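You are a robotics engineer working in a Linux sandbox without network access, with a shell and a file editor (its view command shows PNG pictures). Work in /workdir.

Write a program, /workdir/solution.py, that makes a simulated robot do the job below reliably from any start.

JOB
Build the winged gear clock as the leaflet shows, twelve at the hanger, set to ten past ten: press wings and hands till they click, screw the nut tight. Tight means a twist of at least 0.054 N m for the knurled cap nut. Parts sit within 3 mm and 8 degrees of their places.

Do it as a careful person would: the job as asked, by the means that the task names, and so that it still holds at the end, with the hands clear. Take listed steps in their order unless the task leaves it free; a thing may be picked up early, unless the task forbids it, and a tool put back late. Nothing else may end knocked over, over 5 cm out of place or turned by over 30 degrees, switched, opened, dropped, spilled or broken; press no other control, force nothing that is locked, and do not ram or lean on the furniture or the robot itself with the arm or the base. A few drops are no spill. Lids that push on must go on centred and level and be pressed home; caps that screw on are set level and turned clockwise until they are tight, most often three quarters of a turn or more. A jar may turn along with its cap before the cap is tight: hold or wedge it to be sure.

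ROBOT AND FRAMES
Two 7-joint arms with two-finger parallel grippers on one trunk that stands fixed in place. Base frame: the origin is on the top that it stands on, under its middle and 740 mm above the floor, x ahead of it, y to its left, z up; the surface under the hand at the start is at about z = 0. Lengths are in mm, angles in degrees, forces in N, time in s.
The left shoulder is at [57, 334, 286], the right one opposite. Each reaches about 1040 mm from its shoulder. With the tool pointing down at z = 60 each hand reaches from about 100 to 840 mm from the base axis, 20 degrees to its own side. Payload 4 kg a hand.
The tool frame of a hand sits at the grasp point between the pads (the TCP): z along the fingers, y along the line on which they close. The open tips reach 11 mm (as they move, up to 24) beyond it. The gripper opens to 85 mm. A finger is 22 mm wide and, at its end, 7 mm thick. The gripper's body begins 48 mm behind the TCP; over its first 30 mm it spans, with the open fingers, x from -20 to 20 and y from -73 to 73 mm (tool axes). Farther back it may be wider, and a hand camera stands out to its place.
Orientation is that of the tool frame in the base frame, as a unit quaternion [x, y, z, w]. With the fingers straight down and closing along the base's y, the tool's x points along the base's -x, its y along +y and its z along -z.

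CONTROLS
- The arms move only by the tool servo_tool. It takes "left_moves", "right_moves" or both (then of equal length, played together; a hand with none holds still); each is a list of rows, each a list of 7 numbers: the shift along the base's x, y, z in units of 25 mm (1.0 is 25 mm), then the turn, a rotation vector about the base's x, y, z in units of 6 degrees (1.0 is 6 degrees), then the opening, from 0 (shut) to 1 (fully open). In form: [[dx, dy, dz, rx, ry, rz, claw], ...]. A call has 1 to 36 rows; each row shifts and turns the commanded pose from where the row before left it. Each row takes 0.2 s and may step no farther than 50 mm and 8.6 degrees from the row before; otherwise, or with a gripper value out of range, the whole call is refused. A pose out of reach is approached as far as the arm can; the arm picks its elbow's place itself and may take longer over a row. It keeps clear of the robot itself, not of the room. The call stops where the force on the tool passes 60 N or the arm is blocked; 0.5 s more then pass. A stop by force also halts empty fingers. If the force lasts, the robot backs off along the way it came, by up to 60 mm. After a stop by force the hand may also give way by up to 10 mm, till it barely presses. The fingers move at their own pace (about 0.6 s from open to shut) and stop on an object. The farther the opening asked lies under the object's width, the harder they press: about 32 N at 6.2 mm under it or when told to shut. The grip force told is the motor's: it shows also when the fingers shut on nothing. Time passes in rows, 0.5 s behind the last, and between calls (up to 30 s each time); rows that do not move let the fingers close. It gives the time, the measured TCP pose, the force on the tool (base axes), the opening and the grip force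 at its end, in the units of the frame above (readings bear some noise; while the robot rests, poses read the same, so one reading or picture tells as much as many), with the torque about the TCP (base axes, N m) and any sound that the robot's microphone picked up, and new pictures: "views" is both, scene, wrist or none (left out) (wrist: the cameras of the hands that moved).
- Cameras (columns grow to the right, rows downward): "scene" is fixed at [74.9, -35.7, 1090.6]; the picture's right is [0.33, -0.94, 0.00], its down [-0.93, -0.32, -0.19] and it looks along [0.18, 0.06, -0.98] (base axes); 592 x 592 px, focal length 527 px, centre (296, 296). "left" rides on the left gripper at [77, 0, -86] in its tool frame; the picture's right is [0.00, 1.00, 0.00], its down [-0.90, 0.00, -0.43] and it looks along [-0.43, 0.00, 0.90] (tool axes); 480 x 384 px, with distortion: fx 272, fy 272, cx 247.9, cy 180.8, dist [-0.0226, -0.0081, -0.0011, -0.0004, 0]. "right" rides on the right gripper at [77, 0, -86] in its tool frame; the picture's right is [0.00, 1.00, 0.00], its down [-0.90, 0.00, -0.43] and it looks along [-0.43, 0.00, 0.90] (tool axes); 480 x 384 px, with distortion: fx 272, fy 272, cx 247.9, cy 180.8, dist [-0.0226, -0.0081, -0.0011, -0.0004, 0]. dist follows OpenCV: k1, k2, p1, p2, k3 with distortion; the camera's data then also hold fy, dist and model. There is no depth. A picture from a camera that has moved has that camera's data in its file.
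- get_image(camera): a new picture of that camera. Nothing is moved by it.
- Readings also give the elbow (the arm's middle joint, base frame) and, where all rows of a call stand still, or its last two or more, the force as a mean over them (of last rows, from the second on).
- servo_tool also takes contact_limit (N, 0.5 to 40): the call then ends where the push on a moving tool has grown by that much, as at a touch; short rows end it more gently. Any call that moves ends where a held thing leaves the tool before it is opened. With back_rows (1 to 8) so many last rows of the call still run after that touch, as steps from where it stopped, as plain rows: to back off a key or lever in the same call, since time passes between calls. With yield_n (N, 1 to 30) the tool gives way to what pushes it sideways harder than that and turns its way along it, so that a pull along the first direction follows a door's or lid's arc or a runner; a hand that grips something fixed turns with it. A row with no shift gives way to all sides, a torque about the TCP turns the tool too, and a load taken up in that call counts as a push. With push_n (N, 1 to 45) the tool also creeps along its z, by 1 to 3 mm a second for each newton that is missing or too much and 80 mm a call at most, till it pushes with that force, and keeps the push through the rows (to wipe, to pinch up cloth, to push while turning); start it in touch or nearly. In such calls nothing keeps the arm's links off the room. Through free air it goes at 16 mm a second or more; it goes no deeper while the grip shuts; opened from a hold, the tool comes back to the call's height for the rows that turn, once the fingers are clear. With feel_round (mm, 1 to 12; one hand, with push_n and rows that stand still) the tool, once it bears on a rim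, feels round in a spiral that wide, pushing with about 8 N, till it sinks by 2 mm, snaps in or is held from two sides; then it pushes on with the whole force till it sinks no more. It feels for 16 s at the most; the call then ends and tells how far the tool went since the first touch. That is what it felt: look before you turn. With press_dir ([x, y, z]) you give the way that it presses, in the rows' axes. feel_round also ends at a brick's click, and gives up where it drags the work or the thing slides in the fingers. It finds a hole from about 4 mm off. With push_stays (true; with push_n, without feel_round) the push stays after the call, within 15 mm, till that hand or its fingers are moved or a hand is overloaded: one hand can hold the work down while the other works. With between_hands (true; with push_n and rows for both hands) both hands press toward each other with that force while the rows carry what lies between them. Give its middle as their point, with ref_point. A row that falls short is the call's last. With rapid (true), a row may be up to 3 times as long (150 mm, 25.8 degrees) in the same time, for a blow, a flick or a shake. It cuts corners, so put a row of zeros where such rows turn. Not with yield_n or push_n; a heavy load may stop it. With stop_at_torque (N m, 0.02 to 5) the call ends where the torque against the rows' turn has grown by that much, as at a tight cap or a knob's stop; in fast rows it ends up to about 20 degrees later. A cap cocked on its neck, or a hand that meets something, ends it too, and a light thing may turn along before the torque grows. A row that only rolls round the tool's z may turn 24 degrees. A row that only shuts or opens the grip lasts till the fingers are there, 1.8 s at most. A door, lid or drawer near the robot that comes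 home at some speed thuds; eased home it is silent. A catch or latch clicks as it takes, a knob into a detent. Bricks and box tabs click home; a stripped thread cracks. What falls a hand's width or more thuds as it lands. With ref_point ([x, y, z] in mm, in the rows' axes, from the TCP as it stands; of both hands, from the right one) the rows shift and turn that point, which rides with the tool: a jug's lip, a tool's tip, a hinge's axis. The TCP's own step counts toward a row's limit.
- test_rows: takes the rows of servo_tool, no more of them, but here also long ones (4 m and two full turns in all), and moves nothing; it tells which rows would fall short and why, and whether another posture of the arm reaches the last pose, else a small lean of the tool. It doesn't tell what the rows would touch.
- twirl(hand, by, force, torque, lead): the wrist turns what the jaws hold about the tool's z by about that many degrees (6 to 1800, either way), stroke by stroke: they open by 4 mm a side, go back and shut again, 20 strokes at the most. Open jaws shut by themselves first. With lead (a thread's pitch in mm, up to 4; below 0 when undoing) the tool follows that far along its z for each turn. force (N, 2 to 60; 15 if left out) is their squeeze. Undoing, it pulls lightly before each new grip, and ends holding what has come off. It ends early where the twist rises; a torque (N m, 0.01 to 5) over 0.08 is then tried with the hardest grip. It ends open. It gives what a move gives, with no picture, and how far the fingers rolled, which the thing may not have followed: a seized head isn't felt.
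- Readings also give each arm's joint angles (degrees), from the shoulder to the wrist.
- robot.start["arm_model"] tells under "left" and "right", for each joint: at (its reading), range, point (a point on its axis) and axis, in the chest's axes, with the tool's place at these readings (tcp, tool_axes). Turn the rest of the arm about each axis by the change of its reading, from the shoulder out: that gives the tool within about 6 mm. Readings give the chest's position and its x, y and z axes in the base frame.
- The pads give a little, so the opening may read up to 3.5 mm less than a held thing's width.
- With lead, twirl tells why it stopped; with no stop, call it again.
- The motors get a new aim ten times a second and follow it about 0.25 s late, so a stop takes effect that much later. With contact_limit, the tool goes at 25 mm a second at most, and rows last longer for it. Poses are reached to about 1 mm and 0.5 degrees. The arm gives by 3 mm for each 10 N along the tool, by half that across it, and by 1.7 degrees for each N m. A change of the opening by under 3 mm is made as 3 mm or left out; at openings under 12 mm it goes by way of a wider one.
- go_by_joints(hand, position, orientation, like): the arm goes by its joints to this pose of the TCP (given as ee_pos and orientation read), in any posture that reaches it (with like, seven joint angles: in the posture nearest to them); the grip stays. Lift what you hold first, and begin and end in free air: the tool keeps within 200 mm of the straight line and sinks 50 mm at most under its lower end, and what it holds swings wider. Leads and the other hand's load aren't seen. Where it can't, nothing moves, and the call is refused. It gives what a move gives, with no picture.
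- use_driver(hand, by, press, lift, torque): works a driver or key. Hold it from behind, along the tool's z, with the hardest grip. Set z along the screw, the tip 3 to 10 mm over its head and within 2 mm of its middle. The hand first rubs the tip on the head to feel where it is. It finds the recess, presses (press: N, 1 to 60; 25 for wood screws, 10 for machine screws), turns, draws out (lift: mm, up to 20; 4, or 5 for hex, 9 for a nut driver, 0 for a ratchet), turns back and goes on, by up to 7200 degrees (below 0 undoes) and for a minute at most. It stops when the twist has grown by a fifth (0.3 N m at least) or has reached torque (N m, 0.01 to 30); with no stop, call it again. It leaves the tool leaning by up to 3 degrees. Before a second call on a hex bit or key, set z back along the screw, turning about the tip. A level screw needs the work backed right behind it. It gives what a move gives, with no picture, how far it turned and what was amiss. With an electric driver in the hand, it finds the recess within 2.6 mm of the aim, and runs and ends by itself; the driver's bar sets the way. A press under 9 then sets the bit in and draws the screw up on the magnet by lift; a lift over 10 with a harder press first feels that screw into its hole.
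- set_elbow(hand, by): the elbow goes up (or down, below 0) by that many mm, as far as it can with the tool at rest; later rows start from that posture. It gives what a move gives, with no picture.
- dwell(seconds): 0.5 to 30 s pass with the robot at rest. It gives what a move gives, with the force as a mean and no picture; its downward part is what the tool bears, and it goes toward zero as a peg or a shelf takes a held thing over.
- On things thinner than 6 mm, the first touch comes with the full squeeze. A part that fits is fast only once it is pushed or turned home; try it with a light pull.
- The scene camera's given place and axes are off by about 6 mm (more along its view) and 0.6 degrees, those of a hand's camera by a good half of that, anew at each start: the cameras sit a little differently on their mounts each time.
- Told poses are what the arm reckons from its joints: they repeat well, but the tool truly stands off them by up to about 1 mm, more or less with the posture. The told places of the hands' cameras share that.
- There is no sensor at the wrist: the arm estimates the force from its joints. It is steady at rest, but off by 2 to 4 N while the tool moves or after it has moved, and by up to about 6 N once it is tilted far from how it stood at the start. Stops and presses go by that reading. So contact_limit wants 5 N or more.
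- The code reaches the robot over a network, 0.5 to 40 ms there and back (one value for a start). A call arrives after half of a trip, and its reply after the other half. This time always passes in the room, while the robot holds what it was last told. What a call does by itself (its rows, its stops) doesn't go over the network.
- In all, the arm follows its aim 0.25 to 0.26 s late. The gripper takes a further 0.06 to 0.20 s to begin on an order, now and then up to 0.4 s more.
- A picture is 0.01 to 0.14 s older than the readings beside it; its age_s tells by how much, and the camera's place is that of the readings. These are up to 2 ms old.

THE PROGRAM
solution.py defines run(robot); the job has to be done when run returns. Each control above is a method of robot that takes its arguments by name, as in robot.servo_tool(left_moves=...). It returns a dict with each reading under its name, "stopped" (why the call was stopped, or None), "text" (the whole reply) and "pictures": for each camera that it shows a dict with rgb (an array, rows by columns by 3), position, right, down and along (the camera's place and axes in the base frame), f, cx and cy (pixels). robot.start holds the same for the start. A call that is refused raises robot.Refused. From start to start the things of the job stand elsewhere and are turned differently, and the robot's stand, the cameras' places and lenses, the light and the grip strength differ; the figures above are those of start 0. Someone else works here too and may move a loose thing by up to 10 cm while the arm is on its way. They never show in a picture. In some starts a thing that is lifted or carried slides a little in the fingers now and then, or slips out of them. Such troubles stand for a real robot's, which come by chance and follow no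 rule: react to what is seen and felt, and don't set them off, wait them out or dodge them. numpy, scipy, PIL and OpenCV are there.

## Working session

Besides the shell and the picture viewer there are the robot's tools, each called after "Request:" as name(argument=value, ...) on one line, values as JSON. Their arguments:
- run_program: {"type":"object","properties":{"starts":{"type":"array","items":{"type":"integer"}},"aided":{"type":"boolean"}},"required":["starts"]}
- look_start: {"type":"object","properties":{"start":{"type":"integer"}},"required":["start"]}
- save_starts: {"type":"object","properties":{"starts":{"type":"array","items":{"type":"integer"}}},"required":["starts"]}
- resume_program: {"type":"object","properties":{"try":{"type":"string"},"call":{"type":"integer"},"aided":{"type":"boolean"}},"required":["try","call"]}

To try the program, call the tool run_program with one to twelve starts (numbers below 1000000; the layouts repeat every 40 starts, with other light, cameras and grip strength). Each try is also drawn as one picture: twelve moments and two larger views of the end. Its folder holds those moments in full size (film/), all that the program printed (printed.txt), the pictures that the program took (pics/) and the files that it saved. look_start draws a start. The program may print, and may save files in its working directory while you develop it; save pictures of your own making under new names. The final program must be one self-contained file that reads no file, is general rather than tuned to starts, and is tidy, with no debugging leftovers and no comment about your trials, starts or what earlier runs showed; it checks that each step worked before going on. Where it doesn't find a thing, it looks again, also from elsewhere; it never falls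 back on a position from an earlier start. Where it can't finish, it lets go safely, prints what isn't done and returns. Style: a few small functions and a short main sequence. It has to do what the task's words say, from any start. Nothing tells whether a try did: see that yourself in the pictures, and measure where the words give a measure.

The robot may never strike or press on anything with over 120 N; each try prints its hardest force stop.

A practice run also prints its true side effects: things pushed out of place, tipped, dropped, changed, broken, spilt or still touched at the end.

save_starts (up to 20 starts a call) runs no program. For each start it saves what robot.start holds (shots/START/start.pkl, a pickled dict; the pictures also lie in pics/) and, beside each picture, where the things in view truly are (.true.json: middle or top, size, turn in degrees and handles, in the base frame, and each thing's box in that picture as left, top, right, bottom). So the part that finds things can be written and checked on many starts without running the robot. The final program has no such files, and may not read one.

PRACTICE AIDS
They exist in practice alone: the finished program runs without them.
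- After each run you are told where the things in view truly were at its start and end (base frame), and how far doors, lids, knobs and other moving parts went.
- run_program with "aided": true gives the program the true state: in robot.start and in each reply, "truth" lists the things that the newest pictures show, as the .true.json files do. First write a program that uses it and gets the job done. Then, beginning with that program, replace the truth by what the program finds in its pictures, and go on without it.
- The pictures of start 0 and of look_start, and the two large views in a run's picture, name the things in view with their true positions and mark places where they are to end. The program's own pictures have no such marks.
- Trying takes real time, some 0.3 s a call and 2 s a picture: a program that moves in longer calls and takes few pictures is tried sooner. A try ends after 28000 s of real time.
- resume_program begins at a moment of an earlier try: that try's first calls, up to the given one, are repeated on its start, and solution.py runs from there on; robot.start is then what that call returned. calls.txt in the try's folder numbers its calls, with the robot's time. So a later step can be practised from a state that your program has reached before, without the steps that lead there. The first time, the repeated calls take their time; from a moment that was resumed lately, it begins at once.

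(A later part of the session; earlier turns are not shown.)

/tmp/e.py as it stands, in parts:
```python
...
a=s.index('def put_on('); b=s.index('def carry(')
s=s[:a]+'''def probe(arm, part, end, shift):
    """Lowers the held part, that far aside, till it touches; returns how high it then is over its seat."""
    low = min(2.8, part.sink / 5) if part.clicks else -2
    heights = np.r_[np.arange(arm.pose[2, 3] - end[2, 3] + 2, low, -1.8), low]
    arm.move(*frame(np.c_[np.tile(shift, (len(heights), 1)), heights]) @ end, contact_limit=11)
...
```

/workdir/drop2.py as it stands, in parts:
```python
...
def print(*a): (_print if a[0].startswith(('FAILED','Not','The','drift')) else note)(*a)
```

View /workdir/runs/024_start1016/film.png

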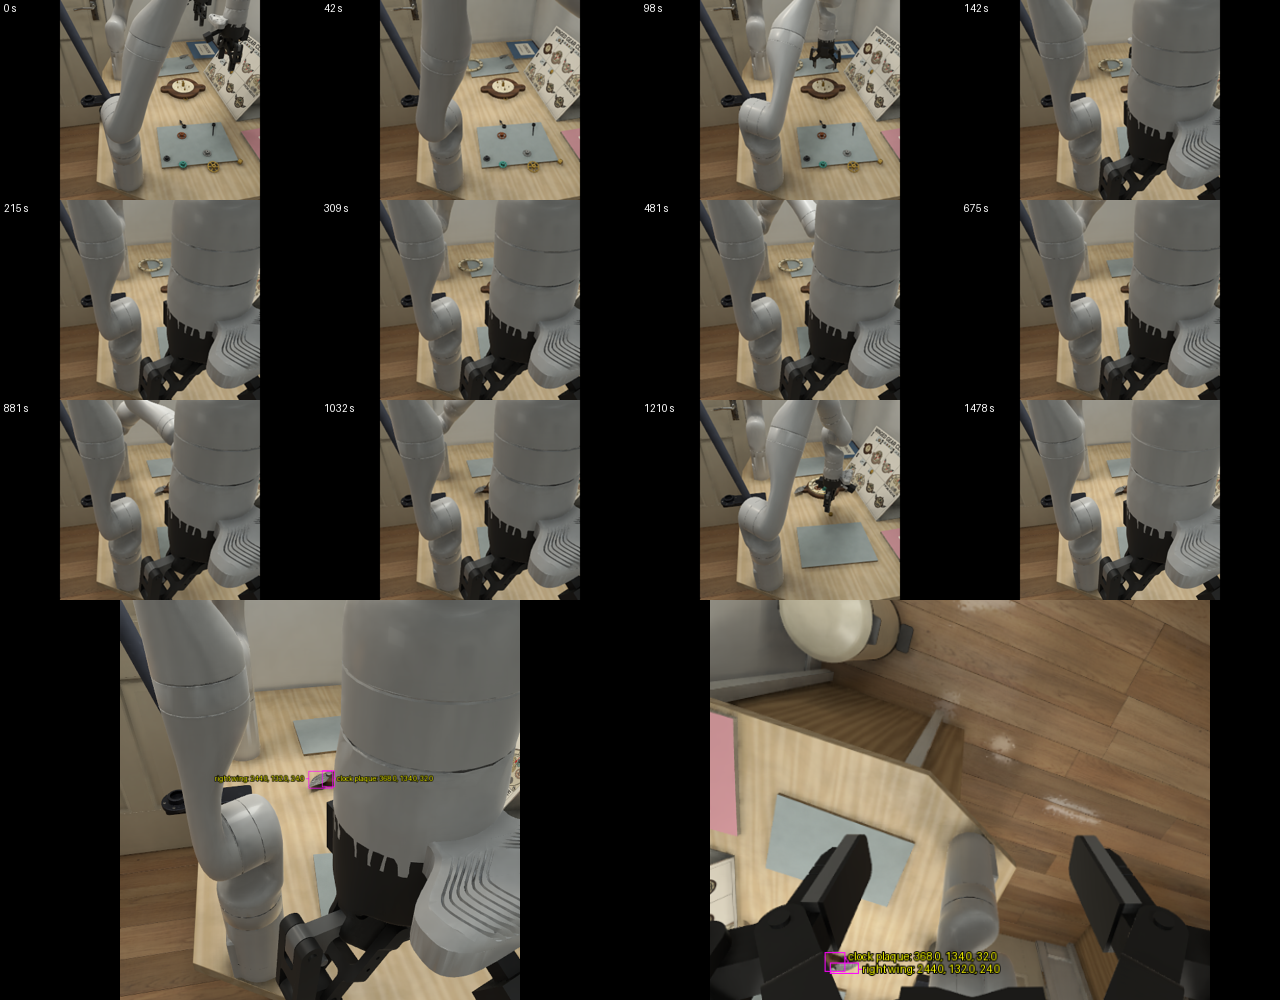

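```bash
cd /workdir && python - <<'E'
import cv2,numpy as np,json
ims=[]
for n in (784,787):
    im=cv2.imread(f'runs/024_start1016/pics/{n}_right.png')
    ims.append(cv2.resize(im[40:330,80:420],None,fx=2.2,fy=2.2,interpolation=cv2.INTER_CUBIC))
cv2.imwrite('v/a.png',np.hstack(ims))
E
ls runs/024_start1016/pics | wc -l; ls runs/024_start1016/pics | sort -n | tail -4
python - <<'E'
import numpy as np
# true end poses of run 024: plaque yaw, ring (x,y,yaw), steel, copper, brass, black, verdigris, hour(x,y,yaw), minute, left, right, nut
D={
760:(28,(249,89,27),(266,58),(267,118),(218,90),(287,74),(230,119),(231,91,84),(265,114,-33),(130,50,29),(347,167,29),(250,89,62)),
806:(-123,(350,-227,-122),(321,-208),(348,-261),(379,-214),(310,-232),(382,-245),(368,-221,-70),(348,-257,175),(437,-137,-124),(300,-343,-125),(350,-228,62)),
847:(46,(356,94,46),(382,69),(365,127),(326,85),(396,91),(329,117),(338,91,100),(364,123,-15),(254,22,46),(427,198,46),(357,94,62)),
889:(-74,(262,-251,-73),(227,-261),(286,-274),(269,-220),(239,-284),(295,-238),(267,-233,-18),(283,-271,-133),(248,-126,-74),(317,-363,-75),(261,-251,62)),
931:(-172,(354,-235,-172),(349,-199),(328,-256),(383,-246),(324,-208),(362,-269),(371,-242,-114),(331,-252,128),(479,-239,-172),(235,-274,-172),(354,-234,62)),
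973:(-55,(249,76,-55),(219,55),(280,62),(246,107),(238,37),(277,99),(249,94,-1),(275,64,-114),(197,190,-57),(338,-11,-53),(249,76,62)),
1016:(174,(369,142,174),(373,178),(338,128),(395,124),(347,175),(368,106),(383,130,-131),(342,131,112),(489,107,174),(244,132,175),None),
1061:(135,(222,121,135),(247,146),(189,130),(230,90),(225,161),(199,94),(225,103,-169),(193,128,77),(293,18,134),(118,192,137),(222,121,62)),
1103:(51,(311,-246,51),(339,-269),(317,-213),(281,-258),(351,-246),(281,-226),(293,-251,104),(316,-217,-9),(215,-327,50),(371,-137,52),(311,-246,62)),
1147:(75,(250,-238,75),(286,-247),(242,-206),(229,-262),(287,-221),(216,-232),(237,-251,132),(243,-211,16),(198,-352,75),(260,-114,77),(251,-239,62)),
1192:(158,(271,98,159),(284,130),(236,93),(289,72),(258,135),(259,63),(280,82,-147),(241,92,100),(376,30,158),(147,123,159),(270,97,62)),
1235:(-135,(281,82,-136),(256,108),(272,50),(311,91),(241,86),(308,59),(299,85,-83),(273,54,165),(384,153,-137),(208,-20,-136),(281,83,62))}
w=lambda a:(a+180)%360-180
P=lambda r,a:r*np.array([np.cos(np.radians(a)),np.sin(np.radians(a))])
for s,(y,ring,*r) in D.items():
    c=np.array(ring[:2]); g=[np.linalg.norm(np.array(p)-c-P(R,A+y)) for p,(R,A) in zip(r[:5],[(36,-90),(34,30),(32,150),(40,-50),(36,95)])]
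    yaws=[w(ring[2]-y),w(r[5][2]-y-55),w(r[6][2]-y+60),w(r[7][2]-y),w(r[8][2]-y)]
    print(s,'gears off %.1f mm'%max(g),'yaw ring/hour/min/L/R',yaws,'nut',None if r[9] is None else (round(float(np.linalg.norm(np.array(r[9][:2])-c)),1),r[9][2]))
E
for d in runs/024_*; do echo $d $(grep -c twirl $d/calls.txt) $(grep twirl $d/calls.txt | awk '{printf "%s ",$2}'); done
```

```text
286
784_right.json
784_right.png
787_right.json
787_right.png
760 gears off 1.0 mm yaw ring/hour/min/L/R [-1, 1, -1, 1, 1] nut (1.0, 62)
806 gears off 1.6 mm yaw ring/hour/min/L/R [1, -2, -2, -1, -2] nut (1.0, 62)
847 gears off 1.0 mm yaw ring/hour/min/L/R [0, -1, -1, 0, 0] nut (1.0, 62)
889 gears off 0.8 mm yaw ring/hour/min/L/R [1, 1, 1, 0, -1] nut (1.0, 62)
931 gears off 1.2 mm yaw ring/hour/min/L/R [0, 3, 0, 0, 0] nut (1.0, 62)
973 gears off 0.9 mm yaw ring/hour/min/L/R [0, -1, 1, -2, 2] nut (0.0, 62)
1016 gears off 0.8 mm yaw ring/hour/min/L/R [0, 0, -2, 0, 1] nut None
1061 gears off 0.6 mm yaw ring/hour/min/L/R [0, 1, 2, -1, 2] nut (0.0, 62)
1103 gears off 0.9 mm yaw ring/hour/min/L/R [0, -2, 0, -1, 1] nut (0.0, 62)
1147 gears off 2.1 mm yaw ring/hour/min/L/R [0, 2, 1, 0, 2] nut (1.4, 62)
1192 gears off 1.9 mm yaw ring/hour/min/L/R [1, 0, 2, 0, 1] nut (1.4, 62)
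1235 gears off 1.2 mm yaw ring/hour/min/L/R [-1, -3, 0, -2, -1] nut (1.0, 62)
runs/024_start1016 4 1333.9 1403.9 1441.7 1452.6
runs/024_start1061 4 1201.9 1271.5 1308.7 1319.9
runs/024_start1103 4 1265.0 1334.8 1372.1 1382.9
runs/024_start1147 4 1270.2 1340.4 1377.9 1388.8
runs/024_start1192 4 1227.6 1296.1 1343.5 1354.7
runs/024_start1235 4 1137.5 1207.8 1246.0 1257.1
runs/024_start760 4 1824.5 1895.2 1933.1 1944.0
runs/024_start806 4 1238.0 1308.1 1345.8 1357.0
runs/024_start847 4 1166.7 1237.3 1275.4 1287.1
runs/024_start889 4 1272.3 1342.4 1389.1 1400.0
runs/024_start931 4 1170.7 1240.4 1278.2 1289.1
runs/024_start973 4 1202.5 1272.1 1310.5 1321.5
```

View /workdir/v/a.png

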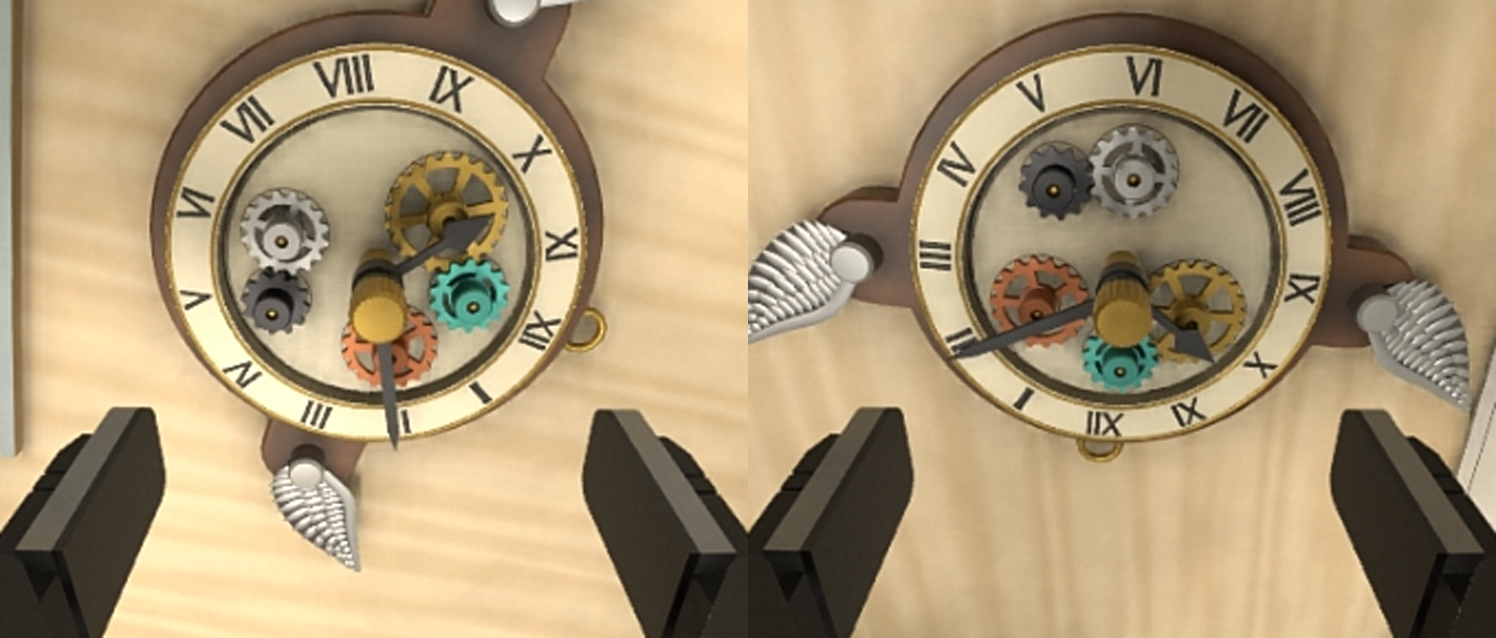

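```bash
cd /workdir && python - <<'E'
import cv2,numpy as np,glob,re,os
def sheet(run,lo,hi,out,cols=8):
    fs=sorted(glob.glob(f'runs/{run}/pics/*.png'),key=lambda f:int(os.path.basename(f).split('_')[0]))
    fs=fs[lo:hi]; ims=[]
    for f in fs:
        im=cv2.resize(cv2.imread(f),(240,192),interpolation=cv2.INTER_AREA); cv2.putText(im,os.path.basename(f)[:-4],(2,12),0,0.45,(0,0,255),1); ims.append(im)
    while len(ims)%cols: ims.append(ims[0]*0)
    return np.vstack([np.hstack(ims[i:i+cols]) for i in range(0,len(ims),cols)])
cv2.imwrite('v/a.png',np.vstack([sheet('024_start1016',-24,None,0),sheet('024_start1103',-24,None,0)]))
cv2.imwrite('v/b.png',sheet('024_start760',-72,-8,0))
E
grep -nE "open\(|pickle|imread|imwrite|truth|aided|TODO|debug" solution.py; grep -n "#" solution.py | cut -c1-140; cmp solution.py runs/024_start760/solution.py && echo "same as tested"
```

```text
13:# ---------------------------------------------------------------- frames (4 x 4 matrices; mm and degrees)
87:# ---------------------------------------------------------------- shapes
88:# An edge sample is a row: point, tangent, the normals of its two faces, and how well it shows when both are seen.
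331:# ---------------------------------------------------------------- seeing
607:# ---------------------------------------------------------------- arms
787:# ---------------------------------------------------------------- choosing poses
878:# ---------------------------------------------------------------- the bench
963:    # ------------------------------------------------------------ looking
1154:    # ------------------------------------------------------------ planning
1211:# ---------------------------------------------------------------- handling the parts
same as tested
```

View /workdir/v/a.png

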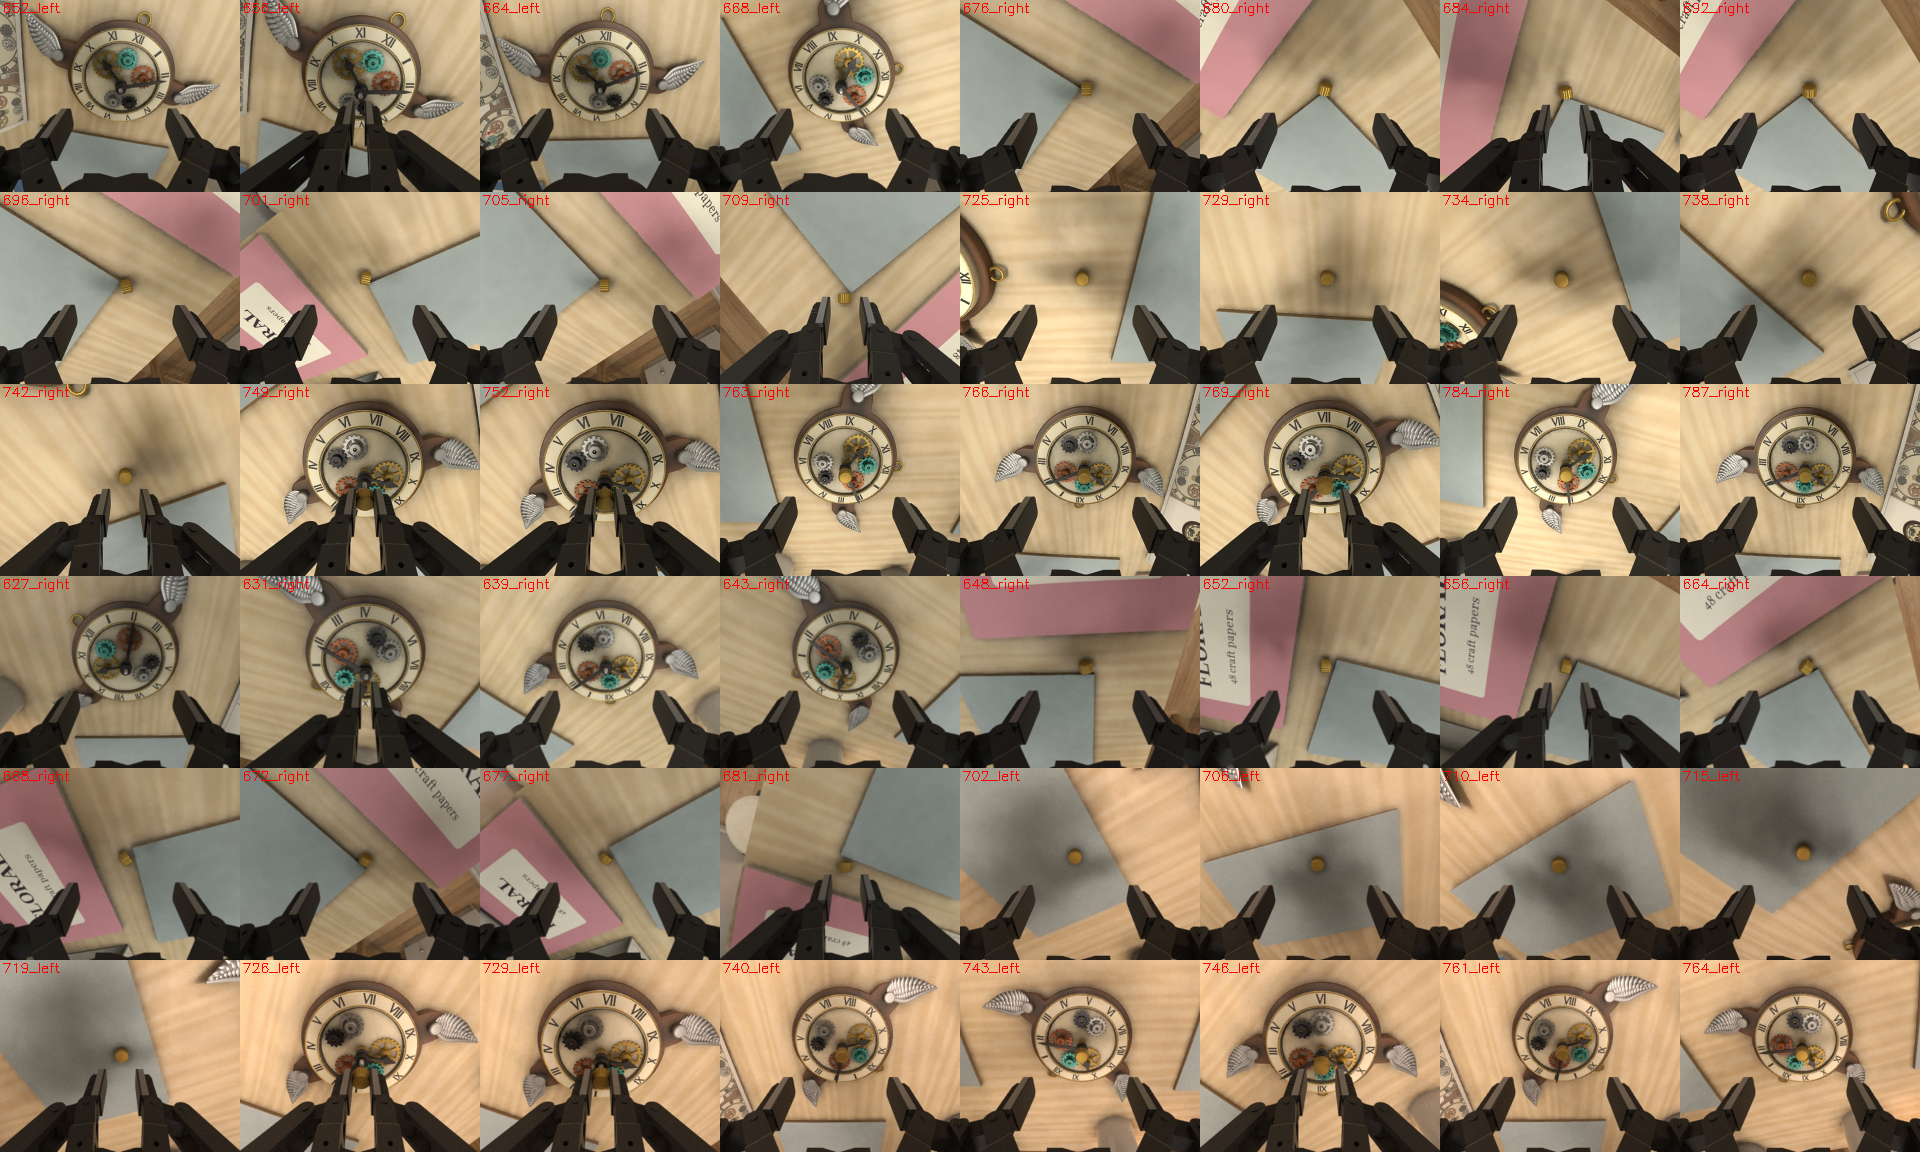

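View /workdir/v/b.png

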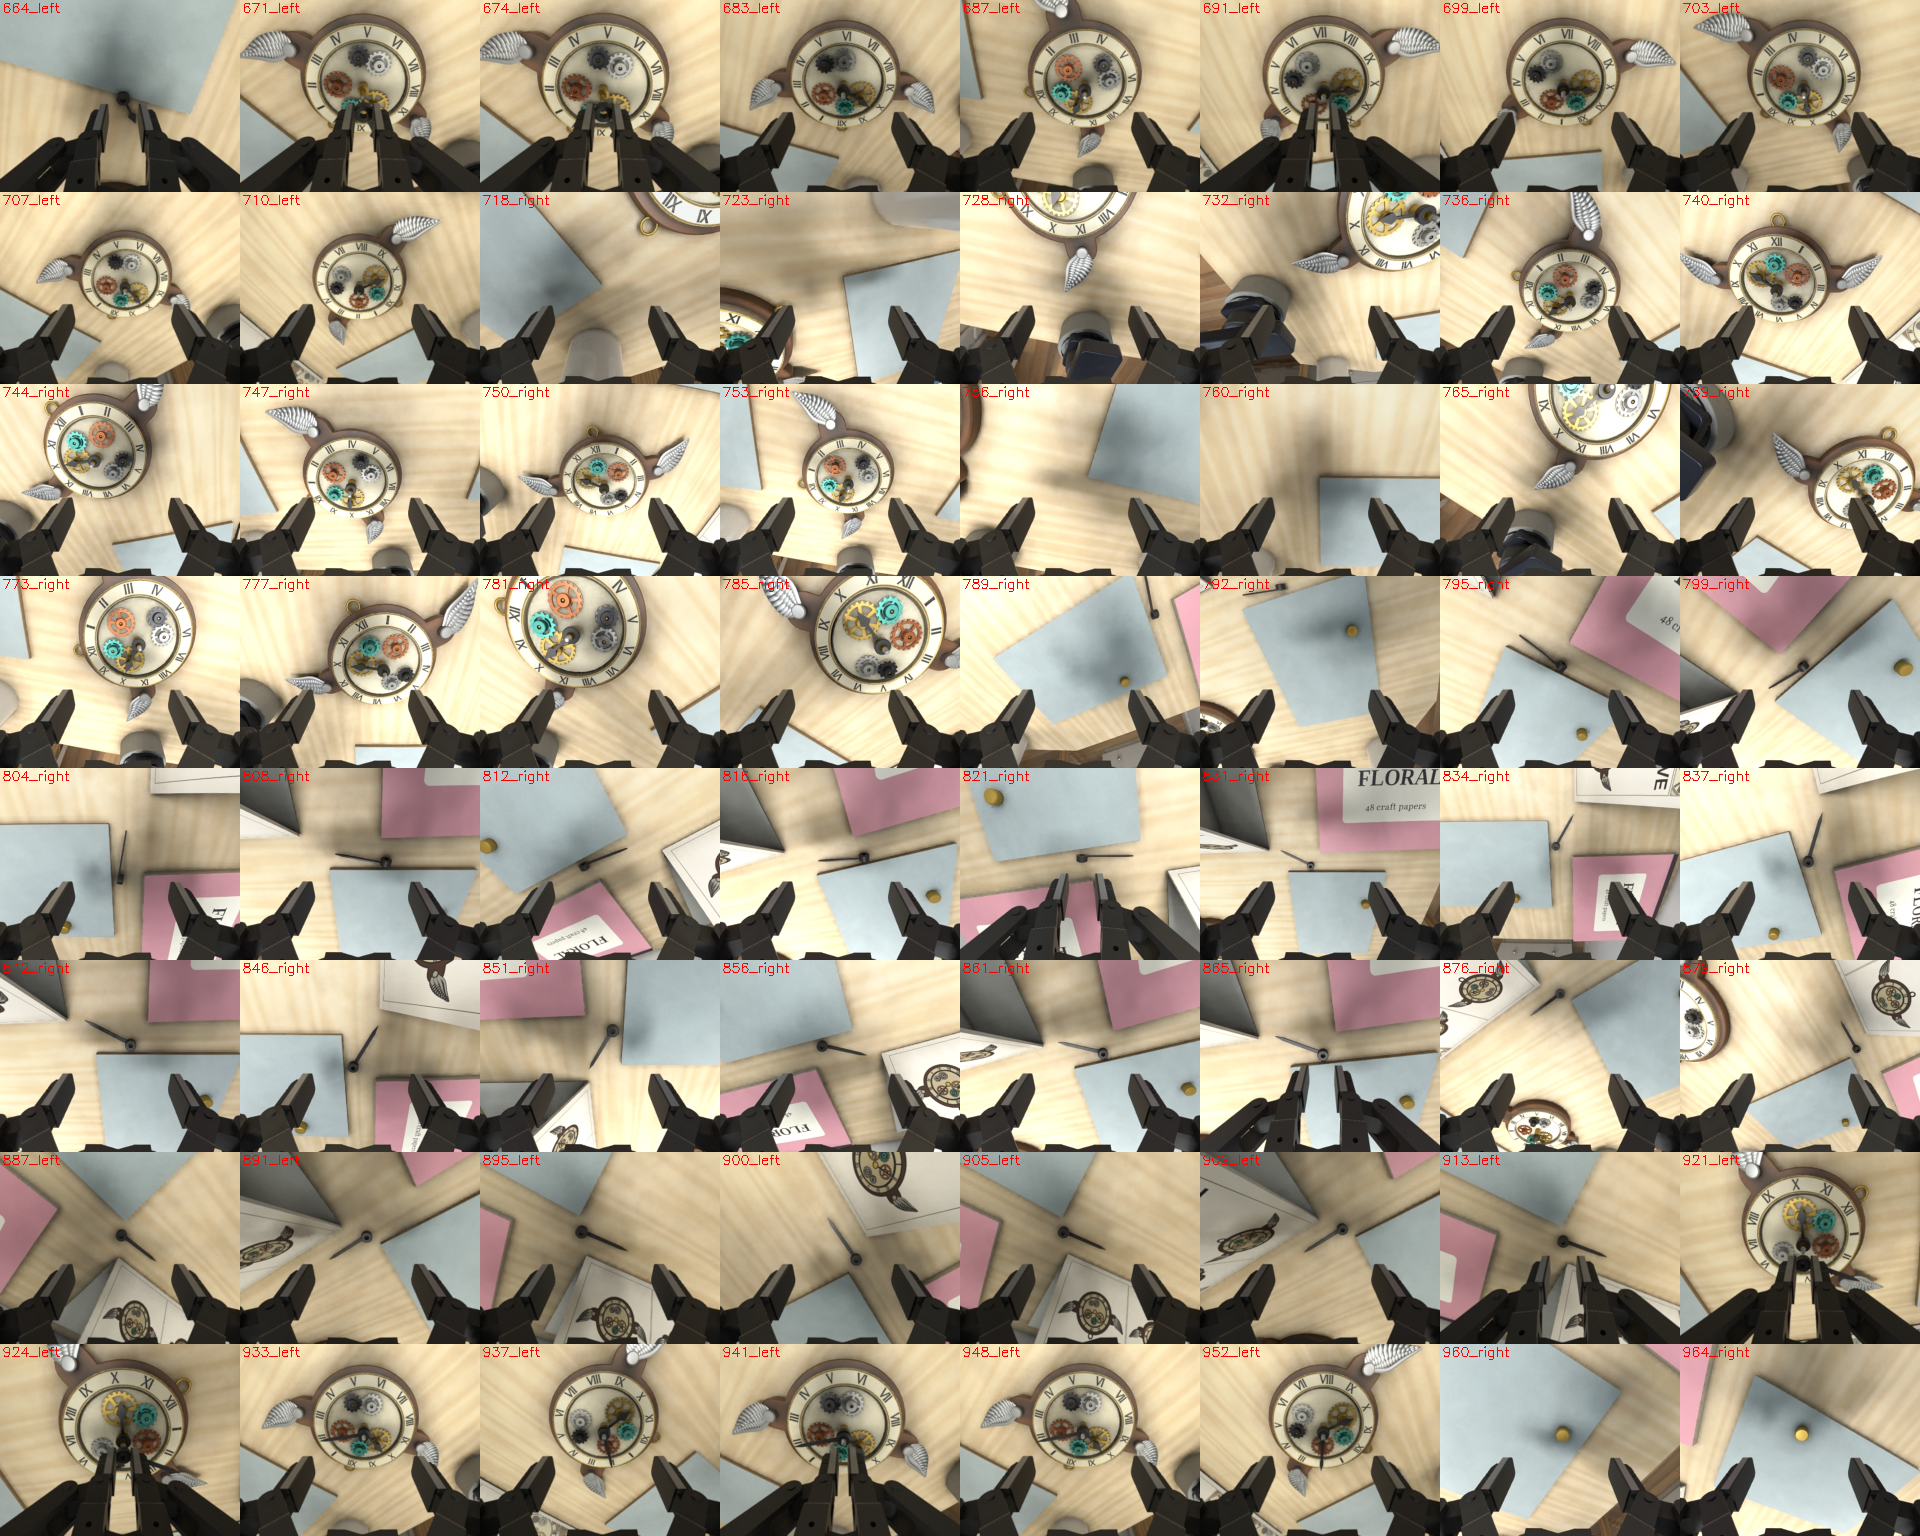

